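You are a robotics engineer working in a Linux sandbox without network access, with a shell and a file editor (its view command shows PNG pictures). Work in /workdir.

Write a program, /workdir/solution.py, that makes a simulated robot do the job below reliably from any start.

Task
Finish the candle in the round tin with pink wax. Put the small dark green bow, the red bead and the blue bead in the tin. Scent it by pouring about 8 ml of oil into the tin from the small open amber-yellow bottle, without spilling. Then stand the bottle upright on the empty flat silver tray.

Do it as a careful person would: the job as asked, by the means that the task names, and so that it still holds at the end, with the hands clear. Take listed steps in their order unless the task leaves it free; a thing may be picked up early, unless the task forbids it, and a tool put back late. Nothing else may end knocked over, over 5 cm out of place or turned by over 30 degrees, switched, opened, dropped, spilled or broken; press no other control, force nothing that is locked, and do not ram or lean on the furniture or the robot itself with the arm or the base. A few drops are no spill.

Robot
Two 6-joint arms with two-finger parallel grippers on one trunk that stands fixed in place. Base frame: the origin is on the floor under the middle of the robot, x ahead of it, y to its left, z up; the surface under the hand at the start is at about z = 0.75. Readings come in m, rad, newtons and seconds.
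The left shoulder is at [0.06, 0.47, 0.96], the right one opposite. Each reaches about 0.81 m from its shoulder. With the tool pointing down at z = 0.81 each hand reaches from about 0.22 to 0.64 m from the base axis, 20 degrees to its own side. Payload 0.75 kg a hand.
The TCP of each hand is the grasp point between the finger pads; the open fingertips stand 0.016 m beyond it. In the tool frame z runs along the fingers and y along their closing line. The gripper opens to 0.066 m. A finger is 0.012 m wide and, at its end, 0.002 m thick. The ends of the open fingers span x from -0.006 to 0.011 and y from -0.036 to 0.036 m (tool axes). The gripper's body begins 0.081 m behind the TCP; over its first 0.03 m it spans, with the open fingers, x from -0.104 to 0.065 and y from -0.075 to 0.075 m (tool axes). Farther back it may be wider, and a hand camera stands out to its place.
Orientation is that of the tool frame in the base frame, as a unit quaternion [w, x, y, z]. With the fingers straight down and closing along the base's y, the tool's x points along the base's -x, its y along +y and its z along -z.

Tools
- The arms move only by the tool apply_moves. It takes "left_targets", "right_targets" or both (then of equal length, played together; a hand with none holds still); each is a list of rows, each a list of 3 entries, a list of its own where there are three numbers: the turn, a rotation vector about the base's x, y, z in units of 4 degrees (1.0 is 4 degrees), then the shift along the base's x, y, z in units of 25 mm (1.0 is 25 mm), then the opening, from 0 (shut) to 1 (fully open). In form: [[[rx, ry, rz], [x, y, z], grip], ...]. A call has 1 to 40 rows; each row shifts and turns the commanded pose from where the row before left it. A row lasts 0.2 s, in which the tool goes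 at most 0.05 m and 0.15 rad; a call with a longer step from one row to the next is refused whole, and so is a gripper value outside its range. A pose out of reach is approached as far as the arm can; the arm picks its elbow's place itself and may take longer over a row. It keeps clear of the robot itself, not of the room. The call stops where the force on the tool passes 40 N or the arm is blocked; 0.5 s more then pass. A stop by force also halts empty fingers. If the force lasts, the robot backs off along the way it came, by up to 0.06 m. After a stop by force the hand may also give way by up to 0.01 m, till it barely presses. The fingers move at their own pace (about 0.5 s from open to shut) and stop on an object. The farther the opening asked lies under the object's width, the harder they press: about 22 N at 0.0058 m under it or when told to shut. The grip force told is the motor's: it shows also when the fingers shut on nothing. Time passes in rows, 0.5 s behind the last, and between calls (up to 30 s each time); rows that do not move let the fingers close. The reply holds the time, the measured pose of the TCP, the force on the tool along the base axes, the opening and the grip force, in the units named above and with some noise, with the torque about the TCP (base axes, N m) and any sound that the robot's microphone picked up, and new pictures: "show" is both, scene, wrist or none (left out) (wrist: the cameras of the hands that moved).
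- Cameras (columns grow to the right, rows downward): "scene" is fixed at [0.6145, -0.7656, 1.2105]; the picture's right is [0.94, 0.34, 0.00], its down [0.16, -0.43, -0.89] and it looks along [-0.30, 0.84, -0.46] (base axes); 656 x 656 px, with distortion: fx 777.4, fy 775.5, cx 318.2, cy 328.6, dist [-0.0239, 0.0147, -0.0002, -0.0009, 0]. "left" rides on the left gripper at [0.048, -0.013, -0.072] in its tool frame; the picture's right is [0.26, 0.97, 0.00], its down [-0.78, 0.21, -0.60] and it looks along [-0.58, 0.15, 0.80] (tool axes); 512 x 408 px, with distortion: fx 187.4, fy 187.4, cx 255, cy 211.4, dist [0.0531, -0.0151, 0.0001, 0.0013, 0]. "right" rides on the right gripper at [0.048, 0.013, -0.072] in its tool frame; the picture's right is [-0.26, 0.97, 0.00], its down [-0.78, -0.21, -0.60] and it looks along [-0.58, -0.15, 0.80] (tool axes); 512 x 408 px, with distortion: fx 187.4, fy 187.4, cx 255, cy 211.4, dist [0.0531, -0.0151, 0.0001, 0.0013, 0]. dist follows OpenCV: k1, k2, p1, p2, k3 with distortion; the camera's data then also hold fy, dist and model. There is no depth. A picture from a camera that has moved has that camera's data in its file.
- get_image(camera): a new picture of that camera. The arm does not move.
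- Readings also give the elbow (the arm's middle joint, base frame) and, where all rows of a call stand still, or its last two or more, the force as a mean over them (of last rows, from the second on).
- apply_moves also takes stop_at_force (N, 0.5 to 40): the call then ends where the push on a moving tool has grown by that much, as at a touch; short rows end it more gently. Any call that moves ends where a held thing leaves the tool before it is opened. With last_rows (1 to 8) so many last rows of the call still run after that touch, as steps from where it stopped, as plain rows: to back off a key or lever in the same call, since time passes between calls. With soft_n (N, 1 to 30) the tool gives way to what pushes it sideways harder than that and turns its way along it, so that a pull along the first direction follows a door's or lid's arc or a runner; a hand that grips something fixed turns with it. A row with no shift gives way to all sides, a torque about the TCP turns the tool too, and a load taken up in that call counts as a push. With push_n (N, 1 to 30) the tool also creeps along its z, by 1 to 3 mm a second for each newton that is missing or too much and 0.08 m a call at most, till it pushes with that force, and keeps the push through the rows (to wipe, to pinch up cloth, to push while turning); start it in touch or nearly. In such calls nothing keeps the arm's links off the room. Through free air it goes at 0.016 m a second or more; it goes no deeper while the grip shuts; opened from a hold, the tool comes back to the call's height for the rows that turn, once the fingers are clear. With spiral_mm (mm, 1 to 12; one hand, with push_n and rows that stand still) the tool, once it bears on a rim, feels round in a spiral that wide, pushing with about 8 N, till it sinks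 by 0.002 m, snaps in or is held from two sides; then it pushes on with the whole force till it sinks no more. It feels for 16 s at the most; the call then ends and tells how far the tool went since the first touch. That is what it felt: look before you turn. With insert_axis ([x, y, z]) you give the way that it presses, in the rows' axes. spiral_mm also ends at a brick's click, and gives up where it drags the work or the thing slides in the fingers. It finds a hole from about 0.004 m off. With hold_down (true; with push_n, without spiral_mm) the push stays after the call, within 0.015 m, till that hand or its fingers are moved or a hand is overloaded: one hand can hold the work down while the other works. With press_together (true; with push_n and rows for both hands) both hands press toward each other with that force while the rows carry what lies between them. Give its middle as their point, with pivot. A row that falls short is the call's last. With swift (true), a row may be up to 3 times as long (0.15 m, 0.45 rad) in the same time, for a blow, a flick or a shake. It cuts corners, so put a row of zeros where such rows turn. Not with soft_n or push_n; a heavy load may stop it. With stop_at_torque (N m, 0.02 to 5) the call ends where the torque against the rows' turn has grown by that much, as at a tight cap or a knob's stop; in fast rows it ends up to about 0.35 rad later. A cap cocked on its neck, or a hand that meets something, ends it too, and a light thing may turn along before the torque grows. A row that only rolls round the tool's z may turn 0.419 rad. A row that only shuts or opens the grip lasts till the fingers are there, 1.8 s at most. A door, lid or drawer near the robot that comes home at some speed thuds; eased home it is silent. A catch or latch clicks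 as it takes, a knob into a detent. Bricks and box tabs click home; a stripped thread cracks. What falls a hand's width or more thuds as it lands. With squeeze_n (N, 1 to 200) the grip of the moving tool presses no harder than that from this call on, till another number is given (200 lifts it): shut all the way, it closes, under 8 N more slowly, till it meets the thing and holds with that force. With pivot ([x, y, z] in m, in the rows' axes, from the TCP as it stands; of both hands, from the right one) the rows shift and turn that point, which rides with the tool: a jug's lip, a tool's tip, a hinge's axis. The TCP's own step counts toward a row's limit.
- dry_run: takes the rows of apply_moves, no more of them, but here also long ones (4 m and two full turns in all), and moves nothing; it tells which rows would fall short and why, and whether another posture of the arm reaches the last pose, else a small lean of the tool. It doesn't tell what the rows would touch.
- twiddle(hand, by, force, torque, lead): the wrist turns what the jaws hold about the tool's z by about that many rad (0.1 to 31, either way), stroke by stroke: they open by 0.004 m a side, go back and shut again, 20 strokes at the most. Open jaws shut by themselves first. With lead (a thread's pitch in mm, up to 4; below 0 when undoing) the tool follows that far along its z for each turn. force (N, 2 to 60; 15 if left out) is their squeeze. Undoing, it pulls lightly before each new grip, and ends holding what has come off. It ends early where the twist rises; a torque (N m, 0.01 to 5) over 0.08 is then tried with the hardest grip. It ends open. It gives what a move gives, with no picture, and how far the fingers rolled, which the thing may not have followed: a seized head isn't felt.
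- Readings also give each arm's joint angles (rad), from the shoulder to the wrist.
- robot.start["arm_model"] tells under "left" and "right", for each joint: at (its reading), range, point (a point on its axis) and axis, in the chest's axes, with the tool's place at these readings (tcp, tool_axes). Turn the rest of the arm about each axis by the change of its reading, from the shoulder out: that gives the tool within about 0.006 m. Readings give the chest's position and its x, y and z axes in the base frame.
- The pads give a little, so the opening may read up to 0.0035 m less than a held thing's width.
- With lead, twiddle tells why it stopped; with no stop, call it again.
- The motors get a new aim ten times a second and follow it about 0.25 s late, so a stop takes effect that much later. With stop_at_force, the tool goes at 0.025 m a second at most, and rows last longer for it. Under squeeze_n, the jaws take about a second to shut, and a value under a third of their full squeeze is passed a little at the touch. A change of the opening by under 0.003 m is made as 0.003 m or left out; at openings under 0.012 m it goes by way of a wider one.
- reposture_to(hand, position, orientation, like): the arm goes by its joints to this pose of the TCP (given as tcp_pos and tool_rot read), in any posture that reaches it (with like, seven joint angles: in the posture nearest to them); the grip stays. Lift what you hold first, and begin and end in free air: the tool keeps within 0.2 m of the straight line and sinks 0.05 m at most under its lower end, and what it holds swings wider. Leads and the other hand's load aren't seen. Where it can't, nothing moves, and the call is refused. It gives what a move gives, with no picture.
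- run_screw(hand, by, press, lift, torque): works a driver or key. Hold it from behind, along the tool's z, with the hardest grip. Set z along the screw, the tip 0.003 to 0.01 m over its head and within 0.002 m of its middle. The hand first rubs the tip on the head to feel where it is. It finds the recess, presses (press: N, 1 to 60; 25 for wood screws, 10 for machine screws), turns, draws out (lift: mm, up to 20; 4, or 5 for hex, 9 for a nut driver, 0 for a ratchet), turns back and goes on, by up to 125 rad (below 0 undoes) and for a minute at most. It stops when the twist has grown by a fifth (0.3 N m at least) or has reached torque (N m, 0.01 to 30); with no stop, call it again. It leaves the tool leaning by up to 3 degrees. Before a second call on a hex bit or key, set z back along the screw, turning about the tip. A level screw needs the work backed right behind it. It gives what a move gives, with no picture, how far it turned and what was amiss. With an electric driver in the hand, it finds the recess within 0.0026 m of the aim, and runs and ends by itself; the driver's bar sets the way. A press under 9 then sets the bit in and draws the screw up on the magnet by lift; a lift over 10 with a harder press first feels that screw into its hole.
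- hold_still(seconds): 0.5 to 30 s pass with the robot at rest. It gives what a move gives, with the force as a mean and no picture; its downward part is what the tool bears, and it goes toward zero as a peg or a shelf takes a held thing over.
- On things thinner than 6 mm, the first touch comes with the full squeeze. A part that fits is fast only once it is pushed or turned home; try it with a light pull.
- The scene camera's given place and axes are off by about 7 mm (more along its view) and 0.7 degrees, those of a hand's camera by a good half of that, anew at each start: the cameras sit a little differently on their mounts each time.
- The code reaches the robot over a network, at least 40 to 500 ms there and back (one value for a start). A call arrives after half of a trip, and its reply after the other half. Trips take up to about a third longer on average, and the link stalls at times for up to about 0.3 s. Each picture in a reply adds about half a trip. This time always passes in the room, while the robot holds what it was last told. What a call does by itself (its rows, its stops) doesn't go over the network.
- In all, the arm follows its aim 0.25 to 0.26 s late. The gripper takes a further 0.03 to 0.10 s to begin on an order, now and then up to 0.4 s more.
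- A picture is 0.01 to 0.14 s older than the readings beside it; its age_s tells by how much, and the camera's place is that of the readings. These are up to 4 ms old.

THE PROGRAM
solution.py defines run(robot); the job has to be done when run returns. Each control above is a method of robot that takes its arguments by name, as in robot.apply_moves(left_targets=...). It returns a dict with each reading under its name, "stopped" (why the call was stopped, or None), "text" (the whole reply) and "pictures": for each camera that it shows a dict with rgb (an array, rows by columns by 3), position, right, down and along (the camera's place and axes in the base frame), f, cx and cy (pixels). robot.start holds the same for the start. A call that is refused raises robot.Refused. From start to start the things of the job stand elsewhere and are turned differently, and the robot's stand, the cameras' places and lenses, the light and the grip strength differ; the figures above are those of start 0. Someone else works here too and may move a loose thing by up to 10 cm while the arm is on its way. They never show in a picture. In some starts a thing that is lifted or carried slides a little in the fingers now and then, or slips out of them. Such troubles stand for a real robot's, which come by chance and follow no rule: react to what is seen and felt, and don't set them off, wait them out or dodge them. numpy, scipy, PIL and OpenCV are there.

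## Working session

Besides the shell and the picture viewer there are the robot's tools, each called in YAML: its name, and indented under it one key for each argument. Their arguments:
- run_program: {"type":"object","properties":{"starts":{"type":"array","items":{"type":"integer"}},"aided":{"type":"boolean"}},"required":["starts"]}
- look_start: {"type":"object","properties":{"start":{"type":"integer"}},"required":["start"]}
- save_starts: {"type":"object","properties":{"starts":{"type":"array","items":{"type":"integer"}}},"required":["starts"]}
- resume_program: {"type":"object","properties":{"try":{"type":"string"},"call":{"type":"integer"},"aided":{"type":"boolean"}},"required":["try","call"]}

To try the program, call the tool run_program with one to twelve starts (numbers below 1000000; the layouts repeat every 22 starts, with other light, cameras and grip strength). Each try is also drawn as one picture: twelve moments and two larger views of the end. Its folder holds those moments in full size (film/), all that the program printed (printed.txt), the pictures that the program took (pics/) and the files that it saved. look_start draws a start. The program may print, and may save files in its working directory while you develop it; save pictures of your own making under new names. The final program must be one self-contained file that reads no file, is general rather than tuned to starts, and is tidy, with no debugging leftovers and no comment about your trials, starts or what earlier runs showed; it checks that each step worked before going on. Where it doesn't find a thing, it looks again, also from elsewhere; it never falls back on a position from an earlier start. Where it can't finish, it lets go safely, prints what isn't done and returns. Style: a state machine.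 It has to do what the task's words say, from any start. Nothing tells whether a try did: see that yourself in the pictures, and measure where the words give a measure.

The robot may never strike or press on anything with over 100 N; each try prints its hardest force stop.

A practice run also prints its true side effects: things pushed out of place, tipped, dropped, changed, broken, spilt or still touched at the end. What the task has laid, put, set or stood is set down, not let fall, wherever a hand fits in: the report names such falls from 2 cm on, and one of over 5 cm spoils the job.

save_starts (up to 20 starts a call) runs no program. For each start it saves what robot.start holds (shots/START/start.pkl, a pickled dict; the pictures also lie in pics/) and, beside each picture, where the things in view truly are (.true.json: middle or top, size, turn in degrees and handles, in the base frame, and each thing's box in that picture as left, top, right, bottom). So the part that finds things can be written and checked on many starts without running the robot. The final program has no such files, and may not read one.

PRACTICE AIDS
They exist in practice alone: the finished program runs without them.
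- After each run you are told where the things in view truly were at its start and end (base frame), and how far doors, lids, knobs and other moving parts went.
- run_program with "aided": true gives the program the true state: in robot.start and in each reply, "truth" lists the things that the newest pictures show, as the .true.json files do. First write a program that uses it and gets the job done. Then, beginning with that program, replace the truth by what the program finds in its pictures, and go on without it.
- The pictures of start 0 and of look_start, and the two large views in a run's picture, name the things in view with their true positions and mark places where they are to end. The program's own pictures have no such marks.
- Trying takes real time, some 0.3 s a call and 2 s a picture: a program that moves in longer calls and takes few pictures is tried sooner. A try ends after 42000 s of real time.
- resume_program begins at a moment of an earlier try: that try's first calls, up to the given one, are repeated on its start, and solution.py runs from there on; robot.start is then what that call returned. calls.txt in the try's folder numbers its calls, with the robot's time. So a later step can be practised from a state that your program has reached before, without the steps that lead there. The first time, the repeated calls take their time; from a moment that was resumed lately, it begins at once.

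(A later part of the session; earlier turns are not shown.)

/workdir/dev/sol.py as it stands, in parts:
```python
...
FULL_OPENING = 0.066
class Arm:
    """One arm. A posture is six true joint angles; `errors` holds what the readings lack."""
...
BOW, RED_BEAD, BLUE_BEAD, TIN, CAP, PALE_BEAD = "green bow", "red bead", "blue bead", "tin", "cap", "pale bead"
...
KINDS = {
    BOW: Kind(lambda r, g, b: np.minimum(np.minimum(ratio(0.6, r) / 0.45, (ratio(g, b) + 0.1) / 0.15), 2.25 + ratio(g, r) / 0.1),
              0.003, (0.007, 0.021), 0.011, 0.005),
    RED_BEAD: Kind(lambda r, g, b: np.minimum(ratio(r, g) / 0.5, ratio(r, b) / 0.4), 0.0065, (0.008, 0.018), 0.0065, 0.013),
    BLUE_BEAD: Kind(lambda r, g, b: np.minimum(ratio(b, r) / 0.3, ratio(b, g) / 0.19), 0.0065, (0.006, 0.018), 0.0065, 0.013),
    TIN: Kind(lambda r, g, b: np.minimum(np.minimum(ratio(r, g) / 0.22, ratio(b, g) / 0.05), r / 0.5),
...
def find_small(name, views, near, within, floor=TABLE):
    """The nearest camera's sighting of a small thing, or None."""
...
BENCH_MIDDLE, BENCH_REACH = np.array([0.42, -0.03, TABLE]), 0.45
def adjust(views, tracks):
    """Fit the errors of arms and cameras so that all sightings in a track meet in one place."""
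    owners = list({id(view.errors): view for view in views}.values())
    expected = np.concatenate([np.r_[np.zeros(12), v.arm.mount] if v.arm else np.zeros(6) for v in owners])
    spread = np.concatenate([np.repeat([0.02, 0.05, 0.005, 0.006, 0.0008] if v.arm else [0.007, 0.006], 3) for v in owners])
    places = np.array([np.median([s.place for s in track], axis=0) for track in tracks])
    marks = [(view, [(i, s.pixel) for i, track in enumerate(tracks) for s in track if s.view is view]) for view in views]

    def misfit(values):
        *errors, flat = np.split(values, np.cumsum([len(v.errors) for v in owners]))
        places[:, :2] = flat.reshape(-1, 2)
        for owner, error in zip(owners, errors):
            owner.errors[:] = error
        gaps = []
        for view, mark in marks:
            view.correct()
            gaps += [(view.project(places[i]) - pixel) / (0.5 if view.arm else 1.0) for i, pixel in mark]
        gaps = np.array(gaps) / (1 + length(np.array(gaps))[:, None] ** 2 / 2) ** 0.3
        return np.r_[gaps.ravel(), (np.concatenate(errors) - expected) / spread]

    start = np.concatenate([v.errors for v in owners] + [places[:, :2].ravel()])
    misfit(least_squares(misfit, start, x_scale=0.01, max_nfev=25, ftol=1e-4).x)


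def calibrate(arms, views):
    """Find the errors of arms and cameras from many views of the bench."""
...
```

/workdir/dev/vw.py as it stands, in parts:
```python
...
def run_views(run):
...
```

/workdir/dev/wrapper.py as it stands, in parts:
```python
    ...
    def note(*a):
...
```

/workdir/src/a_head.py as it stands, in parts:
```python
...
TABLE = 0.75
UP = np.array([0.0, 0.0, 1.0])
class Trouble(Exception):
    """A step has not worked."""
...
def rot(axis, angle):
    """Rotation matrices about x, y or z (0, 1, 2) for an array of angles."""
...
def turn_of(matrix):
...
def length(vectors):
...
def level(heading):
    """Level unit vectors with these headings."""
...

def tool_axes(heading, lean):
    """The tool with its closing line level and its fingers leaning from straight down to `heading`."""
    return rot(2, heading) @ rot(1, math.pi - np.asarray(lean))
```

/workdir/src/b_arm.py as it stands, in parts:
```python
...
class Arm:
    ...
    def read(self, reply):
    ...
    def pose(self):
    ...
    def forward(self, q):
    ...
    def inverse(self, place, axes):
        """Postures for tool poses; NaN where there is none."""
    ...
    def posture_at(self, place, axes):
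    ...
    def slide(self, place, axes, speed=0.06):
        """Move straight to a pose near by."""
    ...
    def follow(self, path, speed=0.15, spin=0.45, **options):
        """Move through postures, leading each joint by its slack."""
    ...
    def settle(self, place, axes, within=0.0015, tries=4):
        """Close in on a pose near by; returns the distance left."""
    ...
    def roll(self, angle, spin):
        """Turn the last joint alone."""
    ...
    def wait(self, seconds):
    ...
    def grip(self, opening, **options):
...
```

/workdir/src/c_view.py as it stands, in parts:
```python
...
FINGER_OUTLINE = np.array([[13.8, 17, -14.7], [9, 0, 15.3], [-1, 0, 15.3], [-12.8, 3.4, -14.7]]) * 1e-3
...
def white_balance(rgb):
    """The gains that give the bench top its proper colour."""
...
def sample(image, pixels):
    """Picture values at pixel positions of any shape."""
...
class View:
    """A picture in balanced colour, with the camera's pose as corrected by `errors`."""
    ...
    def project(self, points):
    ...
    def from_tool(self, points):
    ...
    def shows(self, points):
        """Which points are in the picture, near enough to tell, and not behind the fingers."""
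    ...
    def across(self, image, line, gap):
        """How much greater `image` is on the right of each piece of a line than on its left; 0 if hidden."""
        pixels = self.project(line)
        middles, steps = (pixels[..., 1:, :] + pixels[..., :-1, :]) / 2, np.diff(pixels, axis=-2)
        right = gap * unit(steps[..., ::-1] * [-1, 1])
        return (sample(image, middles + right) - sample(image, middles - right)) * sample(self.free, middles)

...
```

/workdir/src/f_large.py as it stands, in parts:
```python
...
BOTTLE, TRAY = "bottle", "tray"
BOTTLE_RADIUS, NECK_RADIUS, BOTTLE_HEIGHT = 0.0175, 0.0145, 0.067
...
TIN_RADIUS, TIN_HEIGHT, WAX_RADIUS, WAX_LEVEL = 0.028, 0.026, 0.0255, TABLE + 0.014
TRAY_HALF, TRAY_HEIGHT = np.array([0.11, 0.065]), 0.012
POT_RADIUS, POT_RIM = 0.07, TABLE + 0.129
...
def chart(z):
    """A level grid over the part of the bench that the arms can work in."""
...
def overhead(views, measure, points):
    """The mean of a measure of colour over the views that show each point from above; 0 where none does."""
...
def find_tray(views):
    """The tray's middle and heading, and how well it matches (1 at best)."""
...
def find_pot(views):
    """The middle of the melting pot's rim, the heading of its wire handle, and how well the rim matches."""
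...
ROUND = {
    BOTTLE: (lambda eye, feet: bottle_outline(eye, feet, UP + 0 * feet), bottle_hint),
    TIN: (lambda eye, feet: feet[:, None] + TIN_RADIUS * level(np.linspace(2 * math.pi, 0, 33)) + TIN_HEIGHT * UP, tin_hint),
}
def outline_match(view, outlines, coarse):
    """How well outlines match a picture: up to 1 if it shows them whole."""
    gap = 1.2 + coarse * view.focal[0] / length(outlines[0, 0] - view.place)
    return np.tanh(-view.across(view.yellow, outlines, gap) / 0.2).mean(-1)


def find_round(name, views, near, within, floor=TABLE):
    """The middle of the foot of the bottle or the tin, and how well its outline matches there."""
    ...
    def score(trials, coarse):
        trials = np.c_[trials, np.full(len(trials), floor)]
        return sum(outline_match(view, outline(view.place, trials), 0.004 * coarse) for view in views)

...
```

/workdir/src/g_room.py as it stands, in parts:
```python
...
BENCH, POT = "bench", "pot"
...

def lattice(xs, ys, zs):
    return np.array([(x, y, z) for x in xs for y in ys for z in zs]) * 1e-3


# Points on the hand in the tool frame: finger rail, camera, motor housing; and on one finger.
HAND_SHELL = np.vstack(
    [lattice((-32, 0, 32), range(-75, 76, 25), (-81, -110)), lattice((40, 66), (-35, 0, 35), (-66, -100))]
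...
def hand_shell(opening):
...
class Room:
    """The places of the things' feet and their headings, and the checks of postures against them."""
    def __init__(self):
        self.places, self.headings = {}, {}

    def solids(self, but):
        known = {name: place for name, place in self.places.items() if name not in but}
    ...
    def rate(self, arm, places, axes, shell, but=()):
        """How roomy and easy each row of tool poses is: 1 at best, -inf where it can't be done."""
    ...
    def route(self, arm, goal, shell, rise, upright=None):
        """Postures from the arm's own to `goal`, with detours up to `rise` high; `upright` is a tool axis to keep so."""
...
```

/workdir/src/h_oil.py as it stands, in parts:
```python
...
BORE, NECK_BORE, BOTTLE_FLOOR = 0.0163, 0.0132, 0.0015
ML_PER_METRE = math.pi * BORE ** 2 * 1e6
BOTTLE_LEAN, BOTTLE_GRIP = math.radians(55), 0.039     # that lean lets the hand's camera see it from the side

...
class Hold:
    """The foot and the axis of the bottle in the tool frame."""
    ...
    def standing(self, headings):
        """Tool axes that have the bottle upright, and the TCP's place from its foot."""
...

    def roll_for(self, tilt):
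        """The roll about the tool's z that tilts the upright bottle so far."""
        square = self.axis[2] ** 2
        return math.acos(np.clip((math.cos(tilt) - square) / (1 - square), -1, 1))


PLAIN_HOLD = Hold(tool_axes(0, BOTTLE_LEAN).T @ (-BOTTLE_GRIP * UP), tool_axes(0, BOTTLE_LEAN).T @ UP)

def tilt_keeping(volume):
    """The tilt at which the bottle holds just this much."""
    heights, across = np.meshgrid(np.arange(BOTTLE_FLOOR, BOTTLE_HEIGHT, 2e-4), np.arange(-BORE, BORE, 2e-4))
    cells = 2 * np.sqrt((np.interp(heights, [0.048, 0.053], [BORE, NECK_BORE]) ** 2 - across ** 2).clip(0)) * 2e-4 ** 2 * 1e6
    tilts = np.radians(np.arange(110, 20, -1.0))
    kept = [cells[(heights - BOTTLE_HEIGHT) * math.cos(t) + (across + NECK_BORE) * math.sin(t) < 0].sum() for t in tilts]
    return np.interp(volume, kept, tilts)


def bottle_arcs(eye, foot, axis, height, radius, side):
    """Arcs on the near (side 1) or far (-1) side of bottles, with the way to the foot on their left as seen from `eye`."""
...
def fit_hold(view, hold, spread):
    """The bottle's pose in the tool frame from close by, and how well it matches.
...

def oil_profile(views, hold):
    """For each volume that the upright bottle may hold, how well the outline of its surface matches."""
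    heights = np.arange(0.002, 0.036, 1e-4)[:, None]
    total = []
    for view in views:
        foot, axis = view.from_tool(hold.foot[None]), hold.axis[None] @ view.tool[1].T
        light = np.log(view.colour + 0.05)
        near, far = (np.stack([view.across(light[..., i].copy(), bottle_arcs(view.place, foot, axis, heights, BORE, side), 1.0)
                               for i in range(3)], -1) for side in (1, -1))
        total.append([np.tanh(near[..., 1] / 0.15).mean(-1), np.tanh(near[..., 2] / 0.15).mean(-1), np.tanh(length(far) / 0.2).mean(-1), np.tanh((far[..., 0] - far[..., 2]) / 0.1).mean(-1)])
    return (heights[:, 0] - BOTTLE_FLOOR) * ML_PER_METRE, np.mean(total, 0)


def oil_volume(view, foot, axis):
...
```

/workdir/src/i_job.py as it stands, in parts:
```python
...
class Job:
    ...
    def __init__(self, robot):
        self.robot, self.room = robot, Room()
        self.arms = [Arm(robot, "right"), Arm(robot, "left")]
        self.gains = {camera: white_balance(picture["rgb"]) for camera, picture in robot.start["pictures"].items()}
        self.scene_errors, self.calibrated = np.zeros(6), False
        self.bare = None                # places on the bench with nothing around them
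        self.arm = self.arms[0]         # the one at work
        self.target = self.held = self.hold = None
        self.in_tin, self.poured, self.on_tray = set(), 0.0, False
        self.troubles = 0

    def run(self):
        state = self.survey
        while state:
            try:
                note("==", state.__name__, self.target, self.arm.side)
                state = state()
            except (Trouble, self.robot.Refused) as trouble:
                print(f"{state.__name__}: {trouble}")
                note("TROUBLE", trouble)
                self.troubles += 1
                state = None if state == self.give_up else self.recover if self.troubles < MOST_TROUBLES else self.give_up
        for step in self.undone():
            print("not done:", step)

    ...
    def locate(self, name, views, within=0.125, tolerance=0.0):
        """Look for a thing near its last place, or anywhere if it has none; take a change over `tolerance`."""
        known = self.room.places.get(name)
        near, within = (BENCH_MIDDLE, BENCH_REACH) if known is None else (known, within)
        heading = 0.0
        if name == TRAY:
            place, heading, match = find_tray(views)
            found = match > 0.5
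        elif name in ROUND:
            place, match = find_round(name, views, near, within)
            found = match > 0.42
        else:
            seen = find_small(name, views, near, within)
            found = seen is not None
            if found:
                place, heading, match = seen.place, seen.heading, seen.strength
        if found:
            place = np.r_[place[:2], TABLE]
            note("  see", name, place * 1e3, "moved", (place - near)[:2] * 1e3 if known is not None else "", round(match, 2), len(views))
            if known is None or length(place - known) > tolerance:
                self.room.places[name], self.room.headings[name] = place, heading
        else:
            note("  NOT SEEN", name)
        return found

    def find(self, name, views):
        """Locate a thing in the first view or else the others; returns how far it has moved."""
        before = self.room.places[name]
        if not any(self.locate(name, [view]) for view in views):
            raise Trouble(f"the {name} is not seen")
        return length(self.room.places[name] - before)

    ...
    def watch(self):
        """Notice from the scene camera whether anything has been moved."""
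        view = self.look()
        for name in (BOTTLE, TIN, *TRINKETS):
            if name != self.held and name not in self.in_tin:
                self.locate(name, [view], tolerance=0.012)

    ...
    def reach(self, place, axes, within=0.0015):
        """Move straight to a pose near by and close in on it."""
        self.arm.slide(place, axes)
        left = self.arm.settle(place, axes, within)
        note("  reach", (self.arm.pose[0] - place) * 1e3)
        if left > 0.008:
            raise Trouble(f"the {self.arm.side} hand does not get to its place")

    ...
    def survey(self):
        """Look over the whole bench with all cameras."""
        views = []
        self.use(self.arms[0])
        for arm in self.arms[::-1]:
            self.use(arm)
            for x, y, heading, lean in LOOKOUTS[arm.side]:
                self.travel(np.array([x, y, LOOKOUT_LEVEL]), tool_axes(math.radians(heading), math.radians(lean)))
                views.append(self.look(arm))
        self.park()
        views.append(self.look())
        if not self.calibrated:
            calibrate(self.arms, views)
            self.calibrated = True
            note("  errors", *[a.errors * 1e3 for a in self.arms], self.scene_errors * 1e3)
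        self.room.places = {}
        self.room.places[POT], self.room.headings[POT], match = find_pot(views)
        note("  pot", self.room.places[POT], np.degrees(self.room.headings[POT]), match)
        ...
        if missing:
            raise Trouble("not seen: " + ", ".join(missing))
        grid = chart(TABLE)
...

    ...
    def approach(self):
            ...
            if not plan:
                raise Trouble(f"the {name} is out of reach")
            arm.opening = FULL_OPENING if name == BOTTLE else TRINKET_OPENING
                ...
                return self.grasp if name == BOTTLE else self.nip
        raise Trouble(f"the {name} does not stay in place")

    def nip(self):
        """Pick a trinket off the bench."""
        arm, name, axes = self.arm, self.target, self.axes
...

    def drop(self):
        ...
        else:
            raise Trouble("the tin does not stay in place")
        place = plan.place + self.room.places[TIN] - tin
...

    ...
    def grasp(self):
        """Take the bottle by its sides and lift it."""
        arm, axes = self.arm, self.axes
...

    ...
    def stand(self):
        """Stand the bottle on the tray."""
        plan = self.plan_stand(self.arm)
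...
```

View /workdir/viz/a.png

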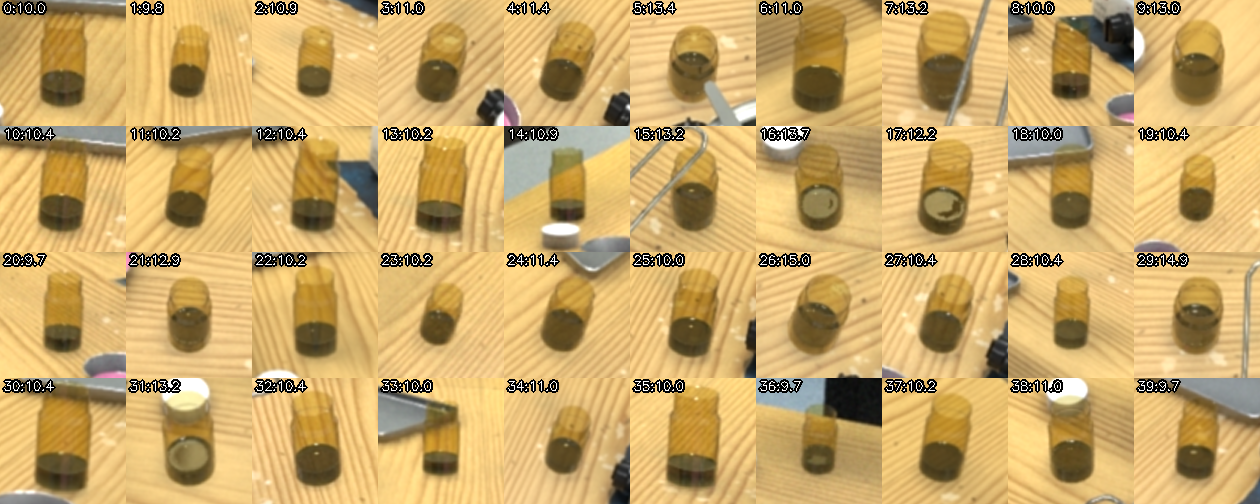

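```bash
cd /workdir; python3 - <<'E'
s=open('src/f_large.py').read()
s=s.replace("gap = 1.2 + coarse * view.focal[0]","gap = 1.0 + coarse * view.focal[0]").replace("0.004 * coarse) for view in views)","0.0007 + 0.004 * coarse) for view in views)")
s=s.replace("TRAY_HALF, TRAY_HEIGHT = np.array([0.11, 0.065]), 0.012","TRAY_HALF, TRAY_HEIGHT, TRAY_FLOOR = np.array([0.11, 0.065]), 0.012, TABLE + 0.004")
s=s.rstrip()+'''


def find_in_wax(name, view, tin):
    """Where a trinket lies in the tin, from a picture taken above it; None if it isn't seen there."""
    points = lattice(range(-23, 24), range(-23, 24), [0])
    points = points[length(points) < WAX_RADIUS - 0.002] + [*tin[:2], WAX_LEVEL]
    points = points[view.shows(points)]
    if len(points) < 500:
        return None
    colour = sample(view.colour, view.project(points))
    if name == BOW:
        matches = colour.max(-1) < 0.45 * np.median(colour.max(-1))
    else:
        matches = KINDS[name].colour(*colour.T) > 1.4
    note("  wax", name, len(points), matches.sum())
    return np.median(points[matches], axis=0) if 20 < matches.sum() < 400 else None


'''
open('src/f_large.py','w').write(s)
s=open('src/g_room.py').read()
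a=s.index('def lattice');b=s.index('# Points on the hand');lat=s[a:b];s=s[:a]+s[b:];open('src/g_room.py','w').write(s)
s=open('src/a_head.py').read().replace(", field","")
lat='''def lattice(xs, ys, zs):
    """All points with these coordinates, which are given in millimetres."""
    return np.array([(x, y, z) for x in xs for y in ys for z in zs]) * 1e-3


'''
s=s.replace("def tool_axes",lat+"def tool_axes");open('src/a_head.py','w').write(s)
s=open('src/h_oil.py').read()
s=s.replace("BOTTLE_LEAN, BOTTLE_GRIP = math.radians(55), 0.039     # that lean lets the hand's camera see it from the side",
"""MENISCUS = 0.0025                   # how far oil stands over the lip before it runs
BOTTLE_LEAN = math.radians(55)      # lets the hand's camera see the bottle from the side
BOTTLE_GRIP, BOTTLE_AHEAD = 0.039, 0.0045       # the TCP over its foot, and its axis ahead of the TCP""")
s=s.replace("tool_axes(0, BOTTLE_LEAN).T @ (-BOTTLE_GRIP * UP)","tool_axes(0, BOTTLE_LEAN).T @ [BOTTLE_AHEAD, 0, -BOTTLE_GRIP]")
s=s.replace("* math.sin(t) < 0]","* math.sin(t) < MENISCUS]").replace("np.arange(110, 20, -1.0)","np.arange(115, 20, -1.0)")
a=s.index('def oil_profile')
s=s[:a]+'''def oil_volume(views, hold, expected, doubt):
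    """How much the upright bottle holds, from the outline of the oil's surface, and how clear that is."""
    heights = np.arange(BOTTLE_FLOOR + 0.0005, 0.036, 1e-4)
    volumes, match = (heights - BOTTLE_FLOOR) * ML_PER_METRE, 0
    for view in views:
        foot, axis = view.from_tool(hold.foot[None]), hold.axis[None] @ view.tool[1].T
        near, far = (view.across(np.log(view.colour + 0.05), bottle_arcs(view.place, foot, axis, heights[:, None], BORE, side), 1.0)
                     for side in (1, -1))
        match = match + (2 * np.tanh(near[..., 1:].mean(-1) / 0.15) + np.tanh(length(far) / 0.2)).mean(-1) / 3 / len(views)
    best = np.argmax(match - 0.1 * np.minimum(((volumes - expected) / doubt) ** 2, 4))
    weights = (match - 0.7 * match[best]).clip(0) * (np.abs(volumes - volumes[best]) < 1.2)
    return weights @ volumes / (weights.sum() + 1e-9), match[best]


'''
open('src/h_oil.py','w').write(s)
s=open('src/c_view.py').read()
s=s.replace("        return (sample(image, middles + right) - sample(image, middles - right)) * sample(self.free, middles)",
"        return ((sample(image, middles + right) - sample(image, middles - right)).T * sample(self.free, middles).T).T")
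open('src/c_view.py','w').write(s)
E
rm src/i_job.py
cat > src/i_plan.py <<'E'
# ---------------------------------------------------------------------------------------------
# Choosing the tool's poses

TRINKETS = (BOW, RED_BEAD, BLUE_BEAD)
HEADINGS = np.radians(np.arange(-180, 180, 15))
TRINKET_LEANS = np.radians([0, 10, 20, 30, 40])
TRINKET_OPENING = 0.038
NIP = np.array([0.004, 0, 0.011])       # where in the tool frame a trinket is held
CARRY = 0.038 * UP                      # things are carried low, just over the tin


@dataclass
class Plan:
    """A pose of the tool; false if it can't be had."""
    score: float
    place: np.ndarray
    axes: np.ndarray
    way: int = 0        # of the roll that pours

    def __bool__(self):
        return bool(self.score > -np.inf)


def combine(*values):
    """All combinations of the values, as one array for each."""
    indices = np.indices([len(v) for v in values]).reshape(len(values), -1)
    return [np.asarray(v)[i] for v, i in zip(values, indices)]


def nipping(foot, axes):
    """The TCP's place with the fingertips on the level of `foot` and the nip over it."""
    depth = -(axes @ FINGER_OUTLINE[1:3].T)[..., 2, :].min(-1)
    return foot - (axes @ NIP) * [1, 1, 0] + depth[..., None] * UP


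def withdrawal(name, axes):
    """The shift that takes the open hand clear of a thing."""
    return -0.07 * axes[..., 2] if name == BOTTLE else 0.06 * UP


def shifted(places, axes, *offsets):
    """Rows of poses: each pose, and then that pose moved by each of the offsets."""
    return np.stack([places] + [places + offset for offset in offsets], 1), np.stack([axes] * (1 + len(offsets)), 1)


def best_plan(room, arm, poses, shell, but, liking=0.0):
    """The first pose of the best row of poses; of equals, the nearest to the arm's own."""
    places, axes = poses
    change = np.nan_to_num(np.abs(arm.inverse(places[:, 0], axes[:, 0]) - arm.posture).max(-1))
    scores = room.rate(arm, places, axes, shell, but) + liking - 0.04 * change
    return Plan(scores.max(), places[scores.argmax(), 0], axes[scores.argmax(), 0])


def plan_take(room, arm, name, foot):
    if name == BOTTLE:
        axes, offsets = PLAIN_HOLD.standing(HEADINGS)
        poses = shifted(foot + offsets, axes, CARRY, withdrawal(name, axes) / 2, withdrawal(name, axes))
        return best_plan(room, arm, poses, hand_shell(FULL_OPENING), (name,))
    headings, leans = combine(HEADINGS, TRINKET_LEANS)
    axes = tool_axes(headings, leans)
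    liking = -0.4 * leans ** 2 - 0.3 * (name == BOW) * np.sin(headings - room.headings[name]) ** 2
    poses = shifted(nipping(foot, axes), axes, withdrawal(name, axes) / 2, withdrawal(name, axes))
    return best_plan(room, arm, poses, hand_shell(TRINKET_OPENING), (name, BENCH), liking)


def plan_set(room, arm, name, hold, feet, liking, but=()):
    """A plan to set a thing down with its foot on one of `feet`."""
    if name == BOTTLE:
        headings, index = combine(HEADINGS, np.arange(len(feet)))
        axes, offsets = hold.standing(headings)
        places, shell, liking = feet[index] + offsets, np.vstack([hand_shell(FULL_OPENING), hold.shell()]), liking[index]
    else:
        headings, leans, index = combine(HEADINGS[::2], TRINKET_LEANS, np.arange(len(feet)))
        axes, body = tool_axes(headings, leans), NIP + 0.002 * UP + KINDS[name].radius * level(np.arange(8) * math.pi / 4)
        places, shell, liking = nipping(feet[index], axes), np.vstack([hand_shell(0.02), body]), liking[index] - 0.4 * leans ** 2
    return best_plan(room, arm, shifted(places, axes, CARRY, withdrawal(name, axes)), shell, (name, BENCH, *but), liking)


def plan_drop(room, arm, name):
    """A plan to let a trinket go just over the wax, away from those that lie in it."""
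    spots = [*room.places[TIN][:2], WAX_LEVEL + 0.004] + 0.009 * level(np.arange(8) * math.pi / 4)
    gaps = [length((spots - room.places[TIN] - offset)[:, :2]) - KINDS[other].radius for other, offset in room.in_tin.items()]
    return plan_set(room, arm, name, None, spots, np.min(gaps + [np.full(len(spots), 0.015)], axis=0) / 0.02 - 0.75)


def plan_stand(room, arm, hold):
    """A plan to stand the bottle on the tray, well inside its rim."""
    x, y = combine(np.linspace(-1, 1, 7), np.linspace(-1, 1, 3))
    offsets = np.c_[np.c_[x, y] * (TRAY_HALF - 0.04), 0 * x] @ rot(2, room.headings[TRAY]).T
    return plan_set(room, arm, BOTTLE, hold, [*room.places[TRAY][:2], TRAY_FLOOR] + offsets, -0.15 * (x ** 2 + y ** 2), (TRAY,))


def plan_pour(room, arm, hold, tilt):
    """A plan for the upright bottle beside the tin, such that a roll to that tilt brings its lip over the wax."""
    axes, plans = hold.standing(HEADINGS)[0], []
    for way in (1, -1):
        lip, onward = hold.lip(axes @ rot(2, way * hold.roll_for(tilt)))
        places = (room.places[TIN] - 0.003 * onward - lip) * [1, 1, 0] + (TABLE - (axes @ hold.foot)[:, 2:]) * UP + CARRY
        rolled = axes[:, None] @ rot(2, way * np.linspace(0, hold.roll_for(math.radians(102)), 7))
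        plans.append(best_plan(room, arm, (np.stack([places] * 7, 1), rolled), hold.shell(), (BOTTLE,)))
        plans[-1].way = way
    return max(plans, key=lambda plan: plan.score)


E
python3 - <<'E'
s=open('/workdir/src/g_room.py').read()
s=s.replace("        self.places, self.headings = {}, {}\n","        self.places, self.headings = {}, {}\n        self.in_tin = {}        # the trinkets there, each with its offset from the tin's middle\n")
open('/workdir/src/g_room.py','w').write(s)
E
cat > src/j_job.py <<'E'
# ---------------------------------------------------------------------------------------------
# The job

DOSE, DOSE_SLACK = 8.0, 0.5
MOST_TROUBLES, MOST_DRAUGHTS, MOST_LOOKS = 10, 12, 5

# Poses for looking over the bench from above all that stands on it: x, y, and heading and lean in degrees.
LOOKOUTS = {
    "right": ((0.45, -0.3, -30, 0), (0.45, -0.15, -30, 0), (0.35, -0.05, -30, 30), (0.3, -0.05, 30, 0),
              (0.45, -0.15, 30, 0), (0.3, -0.2, 30, 30), (0.4, -0.3, 60, 30), (0.4, -0.2, 110, 20)),
    "left": ((0.48, 0.25, 30, 0), (0.45, 0.15, 30, 0), (0.45, 0.15, -30, 0), (0.5, 0.1, -30, 30), (0.3, 0.1, 0, 0),
             (0.3, -0.1, -60, 30), (0.3, 0.05, -90, 45), (0.35, 0.05, -120, 0)),
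}
LOOKOUT_LEVEL = TABLE + 0.205


class Job:
    """The state machine. Each state is a method that returns the next; any Trouble leads to `recover`."""

    def __init__(self, robot):
        self.robot, self.room = robot, Room()
        self.arms = [Arm(robot, "right"), Arm(robot, "left")]
        self.gains = {camera: white_balance(picture["rgb"]) for camera, picture in robot.start["pictures"].items()}
        self.scene_errors, self.calibrated = np.zeros(6), False
        self.bare = None                    # places on the bench with nothing around them
        self.arm = self.arms[0]             # the one at work
        self.target = None                  # the thing that it works on
        self.axes = None                    # the tool's axes for taking that
        self.holding, self.hold = False, PLAIN_HOLD
        self.full = self.left = None        # the oil in the bottle at first and now
        self.expected = None                # what the last draught should have left
        self.tilt, self.tilt_error = None, 0.0      # of the last draught; how much more tilt the oil needs than reckoned
        self.on_tray = False
        self.troubles = self.draughts = 0

    def run(self):
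        state = self.survey
        while state:
            try:
                note("==", state.__name__, self.target, self.arm.side)
                state = state()
            except (Trouble, self.robot.Refused) as trouble:
                print(f"{state.__name__}: {trouble}")
                note("TROUBLE", trouble)
                self.troubles += 1
                state = None if state == self.give_up else self.recover if self.troubles < MOST_TROUBLES else self.give_up
        for name in TRINKETS:
            if name not in self.room.in_tin:
                print(f"not done: the {name} is not in the tin")
        print(f"{'not done: ' * self.needs_oil}{self.poured:.1f} ml of {DOSE:.0f} ml of oil are poured")
        if not self.on_tray:
            print("not done: the bottle does not stand on the tray")

    @property
    def poured(self):
        return 0.0 if self.full is None else self.full - self.left

    @property
    def needs_oil(self):
        return bool(self.poured < DOSE - DOSE_SLACK)

    # ----- Looking

    def look(self, arm=None):
        camera = arm.side if arm else "scene"
        picture = self.robot.get_image(camera=camera)["pictures"][camera]
        return View(picture, self.gains[camera], arm.errors if arm else self.scene_errors, arm)

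    def locate(self, name, views, tolerance=0.0):
        """Look for a thing near its last place, or anywhere if it has none; note a change over `tolerance`."""
        known = self.room.places.get(name)
        near, within = (BENCH_MIDDLE, BENCH_REACH) if known is None else (known, 0.125)
        place, heading = None, 0.0
        if name == TRAY:
            place, heading, match = find_tray(views)
            found = match > 0.5
        elif name in ROUND:
            place, match = find_round(name, views, near, within)
            found = match > 0.42
        else:
            seen = find_small(name, views, near, within)
            found = seen is not None
            if found:
                place, heading = seen.place, seen.heading
        note("  see" if found else "  NOT SEEN", name, views[0].arm.side if views[0].arm else "scene", place is not None and place[:2] * 1e3, "moved", known is not None and place is not None and (place - near)[:2] * 1e3, round(float(match if name in (TRAY, *ROUND) else seen.strength if seen else 0), 2))
        if found and (known is None or length((place - known)[:2]) > tolerance):
            self.room.places[name], self.room.headings[name] = np.r_[place[:2], TABLE], heading
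        return found

    def shift_of(self, name, tolerance=0.0):
        """Find a thing again with the hand's camera, else with the scene camera; returns how far it has moved."""
        before = self.room.places[name]
        if not (self.locate(name, [self.look(self.arm)], tolerance) or self.locate(name, [self.look()], 0.008)):
            raise Trouble(f"the {name} is not seen")
        return length(self.room.places[name] - before)

    def watch(self):
        """Notice from the scene camera whether anything has been moved."""
        view = self.look()
        for name in (BOTTLE, TIN, TRAY, *TRINKETS):
            if name in self.room.places:
                self.locate(name, [view], 0.02 if name == TRAY else 0.012)

    def look_into_tin(self, view, names):
        for name in names:
            place = find_in_wax(name, view, self.room.places[TIN])
            if place is not None:
                self.room.in_tin[name] = place - self.room.places[TIN]

    def check_hold(self):
        least, most = (0.024, 0.038) if self.target == BOTTLE else (0.003, 0.023)
        self.holding = least < self.arm.width < most
        if not self.holding:
            raise Trouble(f"the {self.target} is not in the hand")

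    def refit_hold(self):
        """See how the bottle sits in the fingers now; returns the picture."""
        self.check_hold()
        view = self.look(self.arm)
        for spread in ((0.003, 0.001, 0.003, 0.04, 0.015), (0.008, 0.002, 0.008, 0.15, 0.02)):
            hold, match = fit_hold(view, self.hold, np.array(spread))
            note("  hold", tool_axes(0, BOTTLE_LEAN) @ (hold.foot + BOTTLE_GRIP * hold.axis) * 1e3, np.degrees(tool_axes(0, BOTTLE_LEAN) @ hold.axis)[:2], round(match, 2), self.arm.width)
            if match > 0.33:
                self.hold = hold
                return view
        raise Trouble("the bottle is not seen in the hand")

    def gauge_oil(self):
        """Let the oil come to rest and see how much is left."""
        self.arm.wait(2.4)
        views = [self.refit_hold(), self.look(self.arm)]
        left, match = oil_volume(views, self.hold, *((15, 15) if self.full is None else (self.expected, 2.5)))
        note("  OIL", round(left, 2), round(match, 2), "expected", self.expected, [round(oil_volume([v], self.hold, left, 2)[0], 2) for v in views])
        if match < 0.3:
            raise Trouble("the level of the oil is not seen")
        if self.full is None:
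            self.full = self.left = left
        if self.tilt is not None:
            error = self.tilt - tilt_keeping(left)
            self.tilt_error = error if left < self.left - 0.4 else max(error, self.tilt_error + 0.02)
        self.left, self.expected, self.tilt = left, left, None

    # ----- Moving

    def travel(self, place, axes):
        """Go to a pose by a way that is clear of everything."""
        arm, with_bottle = self.arm, self.holding and self.target == BOTTLE
        shell = self.hold.shell() if with_bottle else hand_shell(max(arm.opening, arm.width))
        path = self.room.route(arm, arm.posture_at(place, axes), shell, 0.02 if self.holding else 0.2,
                               self.hold.axis if with_bottle else None)
        arm.follow(path, 0.1 if self.holding else 0.15)
        note("  travel", len(path), (arm.pose[0] - place) * 1e3, arm.posture, "top", arm.forward(path)[0][:, 2].max().round(3))

    def reach(self, place, axes, within=0.0015):
        """Move straight to a pose near by and close in on it."""
        if length(place - self.arm.pose[0]) > 0.008:
            self.arm.slide(place, axes)
        left = self.arm.settle(place, axes, within)
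        note("  reach", (self.arm.pose[0] - place) * 1e3)
        if left > 0.008:
            raise Trouble(f"the {self.arm.side} hand does not get to its place")

    def withdraw(self):
        place, axes = self.arm.pose
        self.arm.slide(place + withdrawal(self.target, axes), axes)

    def park(self):
        place = np.array([0.3, -0.45 * self.arm.mirror, 1.0])
        if length(self.arm.pose[0] - place) > 0.03:
            self.travel(place, tool_axes(0, 0))

    def use(self, arm):
        if arm is not self.arm:
            self.park()
            self.arm = arm

    def close_hand(self):
        self.arm.grip(0, squeeze_n=15)
        note("  closed", self.arm.width)
        self.check_hold()
        del self.room.places[self.target]
        place, axes = self.arm.pose
        self.arm.slide(place + CARRY, axes)
        self.check_hold()

    def open_hand(self, opening=None):
        self.holding = False
        self.arm.grip(opening or (FULL_OPENING if self.target == BOTTLE else TRINKET_OPENING))

    def set_down(self, plan):
        """Lower the load from over its place till it stands, let go and draw back."""
        self.reach(plan.place + 0.008 * UP, plan.axes, 0.003)
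        self.arm.slide(plan.place - 0.003 * UP, plan.axes, 0.03)
        note("  down", (self.arm.pose[0] - plan.place) * 1e3)
        self.check_hold()
        place, axes = self.arm.pose
        self.room.places[self.target] = np.r_[(place + axes @ (self.hold.foot if self.target == BOTTLE else NIP))[:2], TABLE]
        self.open_hand()
        self.withdraw()

    def put_aside(self, taker):
        """Set the load down on bare bench, where the arm `taker` can take it again."""
        spots = self.bare[np.argsort(np.maximum(*(length(self.bare - arm.shoulder) for arm in (self.arm, taker))))[:40]]
        taking = np.array([plan_take(self.room, taker, self.target, spot).score for spot in spots])
        plan = plan_set(self.room, self.arm, self.target, self.hold, spots, taking)
        if not plan:
            raise Trouble(f"there is no place to put the {self.target} down")
        self.travel(plan.place + CARRY, plan.axes)
        self.set_down(plan)

    # ----- States

    def survey(self):
        """Look over the whole bench with all cameras."""
        views = []
        self.use(self.arms[0])
        for arm in self.arms[::-1]:
            self.use(arm)
            arm.opening = FULL_OPENING
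            for x, y, heading, lean in LOOKOUTS[arm.side]:
                self.travel(np.array([x, y, LOOKOUT_LEVEL]), tool_axes(math.radians(heading), math.radians(lean)))
                views.append(self.look(arm))
        self.park()
        views.append(self.look())
        if not self.calibrated:
            calibrate(self.arms, views)
            self.calibrated = True
            note("  errors", *[a.errors * 1e3 for a in self.arms], self.scene_errors * 1e3)
        room = self.room
        room.places = {}
        room.places[POT], room.headings[POT], match = find_pot(views)
        note("  pot", room.places[POT], np.degrees(room.headings[POT]), match)
        if match < 0.5:
            del room.places[POT]
        missing = [name for name in (TIN, BOTTLE, TRAY) if not self.locate(name, views)]
        if missing:
            raise Trouble("not seen: " + ", ".join(missing))
        for name in (CAP, PALE_BEAD, *TRINKETS):
            if name in room.in_tin or self.locate(name, views) and length(room.places[name] - room.places[TIN]) > TIN_RADIUS:
                continue
            room.places.pop(name, None)
            if name in TRINKETS:
                above = [view for view in views[:-1] if view.shows(room.places[TIN])]
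                self.look_into_tin(min(above or views, key=lambda view: length((view.place - room.places[TIN])[:2])), [name])
                if name not in room.in_tin:
                    raise Trouble(f"the {name} is not seen")
        grid = chart(TABLE)
        wood = cv2.blur(1.0 * (overhead(views, woodiness, grid) > 0.4), (19, 19))
        self.bare = grid[::8, ::8][wood[::8, ::8] > 0.93]
        return self.choose

    def choose(self):
        """Decide what to take next, and with which arm: best with one that can do all that follows."""
        room = self.room
        waiting = [name for name in TRINKETS if name not in room.in_tin] + [BOTTLE] * (self.needs_oil or not self.on_tray)
        if not waiting:
            return self.park
        self.target = name = waiting[0]
        self.watch()

        def worth(arm):
            if name == BOTTLE:
                onward = [plan_pour(room, arm, PLAIN_HOLD, math.pi / 2)] * self.needs_oil + [plan_stand(room, arm, PLAIN_HOLD)]
            else:
                onward = [plan_drop(room, arm, name)]
            taking = plan_take(room, arm, name, room.places[name])
            note("  worth", arm.side, np.array([plan.score for plan in [taking, *onward]]))
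            return taking.score + sum(max(plan.score, floor) for plan, floor in zip(onward, (-3, -0.5)))

        self.use(max(self.arms, key=worth))
        return self.approach

    def approach(self):
        """Bring the open hand near the target and see whether it is still there."""
        name = self.target
        for _ in range(MOST_LOOKS):
            plan = plan_take(self.room, self.arm, name, self.room.places[name])
            if not plan:
                raise Trouble(f"the {name} is out of reach")
            self.axes, self.arm.opening = plan.axes, FULL_OPENING if name == BOTTLE else TRINKET_OPENING
            self.travel(plan.place + withdrawal(name, plan.axes), plan.axes)
            if self.shift_of(name) < 0.012:
                return self.grasp if name == BOTTLE else self.nip
        raise Trouble(f"the {name} does not stay in place")

    def nip(self):
        """Pick a trinket off the bench."""
        name, axes = self.target, self.axes
        for height in (0.022, 0.008):
            self.reach(nipping(self.room.places[name], axes) + height * UP, axes)
            if self.shift_of(name) > 0.008:
                raise Trouble(f"the {name} has moved")
        place = nipping(self.room.places[name], axes)
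        self.reach(place + 0.008 * UP, axes)
        self.arm.slide(place - 0.004 * UP, axes, 0.03)
        note("  down", (self.arm.pose[0] - place) * 1e3)
        self.close_hand()
        return self.deliver

    def grasp(self):
        """Take the bottle by its sides and lift it."""
        axes, foot = self.axes, self.room.places[BOTTLE]
        for back in (0.035, 0.0):
            self.reach(foot - axes @ PLAIN_HOLD.foot - back * axes[:, 2], axes)
            view = self.look(self.arm)
            hold, match = fit_hold(view, Hold((foot - view.tool[0]) @ view.tool[1], view.tool[1][2]),
                                   np.array([0.005, 0.004, 0.003, 0.02, 0.02]))
            note("  fit", (view.from_tool(hold.foot) - foot) * 1e3, round(match, 2))
            if match < 0.33:
                raise Trouble("the bottle is not between the fingers")
            foot = view.from_tool(hold.foot)
        self.reach(foot - axes @ PLAIN_HOLD.foot, axes)
        self.hold, self.on_tray = PLAIN_HOLD, False
        self.close_hand()
        self.refit_hold()
        return self.deliver

    def deliver(self):
        """See that the way is as it was, and go on with what the load is for."""
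        self.watch()
        return self.drop if self.target != BOTTLE else self.pour if self.needs_oil else self.stand

    def drop(self):
        """Carry the trinket to the tin, put it in and see that it lies there."""
        room, name = self.room, self.target
        for _ in range(MOST_LOOKS):
            plan, tin = plan_drop(room, self.arm, name), room.places[TIN]
            if not plan:
                return self.hand_over
            self.travel(plan.place + 0.024 * UP, plan.axes)
            self.check_hold()
            if self.shift_of(TIN) < 0.008:
                break
        else:
            raise Trouble("the tin does not stay in place")
        place = plan.place + room.places[TIN] - tin
        self.reach(place + 0.024 * UP, plan.axes, 0.002)
        self.reach(place, plan.axes, 0.002)
        self.check_hold()
        self.open_hand(self.arm.width + 0.008)
        self.arm.slide(place + 0.045 * UP, plan.axes)
        self.open_hand()
        self.look_into_tin(self.look(self.arm), [name, *room.in_tin])
        if name not in room.in_tin:
            raise Trouble(f"the {name} is not seen in the tin")
        return self.choose

    def pour(self):
        """Pour one draught and see what is left; the first aims at two thirds of the dose."""
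        arm = self.arm
        if self.full is None or self.tilt is not None:
            self.gauge_oil()
        if not self.needs_oil or self.draughts >= MOST_DRAUGHTS:
            return self.stand
        keep = self.left - (DOSE - self.poured) * (0.95 if self.poured > 1 else 0.65)
        tilt = min(tilt_keeping(keep) + self.tilt_error, math.radians(104))
        for _ in range(MOST_LOOKS):
            plan = plan_pour(self.room, arm, self.hold, tilt)
            if not plan:
                return self.hand_over
            if length(plan.place - arm.pose[0]) > 0.012 or length(turn_of(plan.axes @ arm.pose[1].T)) > 0.1:
                self.travel(plan.place, plan.axes)
                self.refit_hold()
            elif self.shift_of(TIN, 0.005) == 0:
                break
        else:
            raise Trouble("the tin does not stay in place")
        self.reach(plan.place, plan.axes, 0.003)
        self.draughts, self.tilt, self.expected = self.draughts + 1, tilt, keep
        rolled = self.hold.roll_for(min(tilt, tilt_keeping(self.left)) - 0.2)
        arm.roll(plan.way * rolled, 0.6)
        place, axes = arm.pose
        more = self.hold.roll_for(tilt) - self.hold.roll_for(self.hold.tilt(axes))
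        miss = (place + self.hold.lip(axes @ rot(2, plan.way * more))[0] - self.room.places[TIN])[:2]
        note("  half", (place - plan.place) * 1e3, "miss", miss * 1e3)
        if length(miss) > 0.013:
            raise Trouble("the lip is not over the tin")
        arm.roll(plan.way * more, 0.2)
        arm.wait(2)
        self.tilt = self.hold.tilt(arm.pose[1])
        note("  POUR", np.degrees([tilt, self.tilt, self.tilt_error]), "from", round(self.left, 2), "keep", round(keep, 2), "lip", (arm.pose[0] + self.hold.lip(arm.pose[1])[0] - self.room.places[TIN]) * 1e3)
        arm.roll(-plan.way * (rolled + more), 0.5)
        note("  back", (arm.pose[0] - plan.place) * 1e3)
        return self.pour

    def stand(self):
        """Stand the bottle on the tray."""
        for _ in range(MOST_LOOKS):
            plan, tray = plan_stand(self.room, self.arm, self.hold), self.room.places[TRAY]
            if not plan:
                return self.hand_over
            self.travel(plan.place + CARRY, plan.axes)
            foot = self.hold.foot
            self.locate(TRAY, [self.refit_hold(), self.look()], 0.015)
            if self.room.places[TRAY] is tray and length(self.hold.foot - foot) < 0.003:
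                self.set_down(plan)
                return self.inspect
        raise Trouble("the tray does not stay in place")

    def hand_over(self):
        """Leave the load to the other arm."""
        self.put_aside(self.arms[self.arm is self.arms[0]])
        return self.choose

    def inspect(self):
        """See that the bottle stands on the tray."""
        room = self.room
        views = [self.look(self.arm)]
        self.park()
        views += [self.look(self.arm), self.look()]
        foot, match = find_round(BOTTLE, views, room.places[BOTTLE], 0.05, TRAY_FLOOR)
        self.locate(TRAY, views[1:], 0.015)
        note("  final", foot * 1e3, match)
        if match < 0.35 or (np.abs((foot - room.places[TRAY]) @ rot(2, room.headings[TRAY]))[:2] > TRAY_HALF - BOTTLE_RADIUS).any():
            raise Trouble("the bottle is not seen standing on the tray")
        self.on_tray = True
        return self.choose if self.draughts < MOST_DRAUGHTS else None

    def make_safe(self):
        """Have the bottle upright and a load clear of the bench; open and draw back an empty hand."""
        arm = self.arm
        arm.wait(0.6)
        if self.holding and self.target == BOTTLE:
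            up = arm.pose[1][2]
            arm.roll(math.atan2(*up[1::-1] * -1) , 0.5)
        self.holding = self.holding and arm.width > 0.003
        if not self.holding:
            self.open_hand()
        place, axes = arm.pose
        if place[2] < TABLE + (0.07 if self.holding and self.target == BOTTLE else 0.04 if self.holding else 0.1):
            if self.holding:
                arm.slide(place + 0.03 * UP, axes)
            else:
                self.withdraw()

    def recover(self):
        self.make_safe()
        return self.deliver if self.holding else self.survey

    def give_up(self):
        """Let go safely and get out of the way."""
        self.make_safe()
        if self.holding:
            self.put_aside(self.arm)
        self.park()


def run(robot):
    Job(robot).run()
E
python3 - <<'E'
s=open('/workdir/src/h_oil.py').read()
s=s.replace('''    def roll_for(self''','''    def tilt(self, axes):
        return math.acos(np.clip((axes @ self.axis)[2], -1, 1))

    def roll_for(self''')
open('/workdir/src/h_oil.py','w').write(s)
E
sh dev/mk.sh; cat > dev/t12.py <<'E'
from vw import *
print([(v,round(math.degrees(tilt_keeping(v)),1)) for v in(12,10.4,9.4,8.5,7.5,6.8,5,3.3,2.3,1.5,1)])
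R=tool_axes(.3,BOTTLE_LEAN)@rot(2,1.9);up=R[2];print(math.atan2(*up[1::-1]*-1))
sol.note=print
for run in('010_start44','010_start45'):
    arms,V,T=run_views(run)
    for v in [v for v in V if v.arm and v.tag[:3]=='dro']:
        f,m=find_round(TIN,[v],T[TIN],.125);o=[]
        sol.note=lambda *a:o.append(int(a[-1]))
        for n in TRINKETS:find_in_wax(n,v,f)
        print(v.tag,(f-T[TIN])[:2]*1e3,round(m,2),o)
E
python3 dev/t12.py
```

```text
[(12, 83.4), (10.4, 84.8), (9.4, 85.7), (8.5, 86.5), (7.5, 87.5), (6.8, 88.2), (5, 90.2), (3.3, 92.1), (2.3, 93.5), (1.5, 94.9), (1, 96.2)]
-1.9
drop:green bow [-2.79 -0.83] 0.64 [0, 0, 0]
drop:green bow [-0.71 -0.07] 0.69 [116, 0, 0]
drop:red bead [-1.82 -2.37] 0.61 [0, 194, 0]
drop:red bead [-1.6  -1.03] 0.78 [100, 114, 0]
drop:blue bead [-1.49 -1.88] 0.55 [101, 142, 0]
drop:blue bead [-1.17 -2.87] 0.62 [93, 137, 87]
drop:green bow [ 0.21 -3.18] 0.75 [114, 0, 0]
drop:green bow [ 1.67 -1.68] 0.74 [92, 0, 0]
drop:red bead [ 1.57 -3.24] 0.7 [18, 220, 0]
drop:red bead [ 1.93 -1.6 ] 0.78 [85, 124, 0]
drop:blue bead [ 3.24 -2.94] 0.67 [95, 144, 0]
drop:blue bead [ 3.08 -3.02] 0.67 [97, 136, 90]
```

```bash
cd /workdir; ls; wc -l src/*.py; cat dev/mk.sh; cat dev/wrapper.py
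```

```text
dev
pics
runs
shots
solution.py
src
start0
viz
   65 src/a_head.py
  153 src/b_arm.py
  123 src/c_view.py
  102 src/d_blobs.py
   46 src/e_calib.py
  160 src/f_large.py
  108 src/g_room.py
   98 src/h_oil.py
  104 src/i_plan.py
  449 src/j_job.py
 1408 total
cd /workdir; cat src/*.py > dev/sol.py
import sys
sys.path.insert(0,'/workdir/dev')
import sol, numpy as np, time
from rec import Rec
np.set_printoptions(precision=2,suppress=True,linewidth=200)
def run(robot):
    robot=Rec(robot);f=open('out.txt','w',buffering=1);t0=time.process_time()
    def note(*a):
        if a[0]=='==':robot.tag=a[1]+':'+str(a[2])
        print(*a,*(['call',robot.n,'cpu %.0f'%(time.process_time()-t0)] if a[0]=='==' else []),file=f)
    sol.note=note
    sol.run(robot)
```

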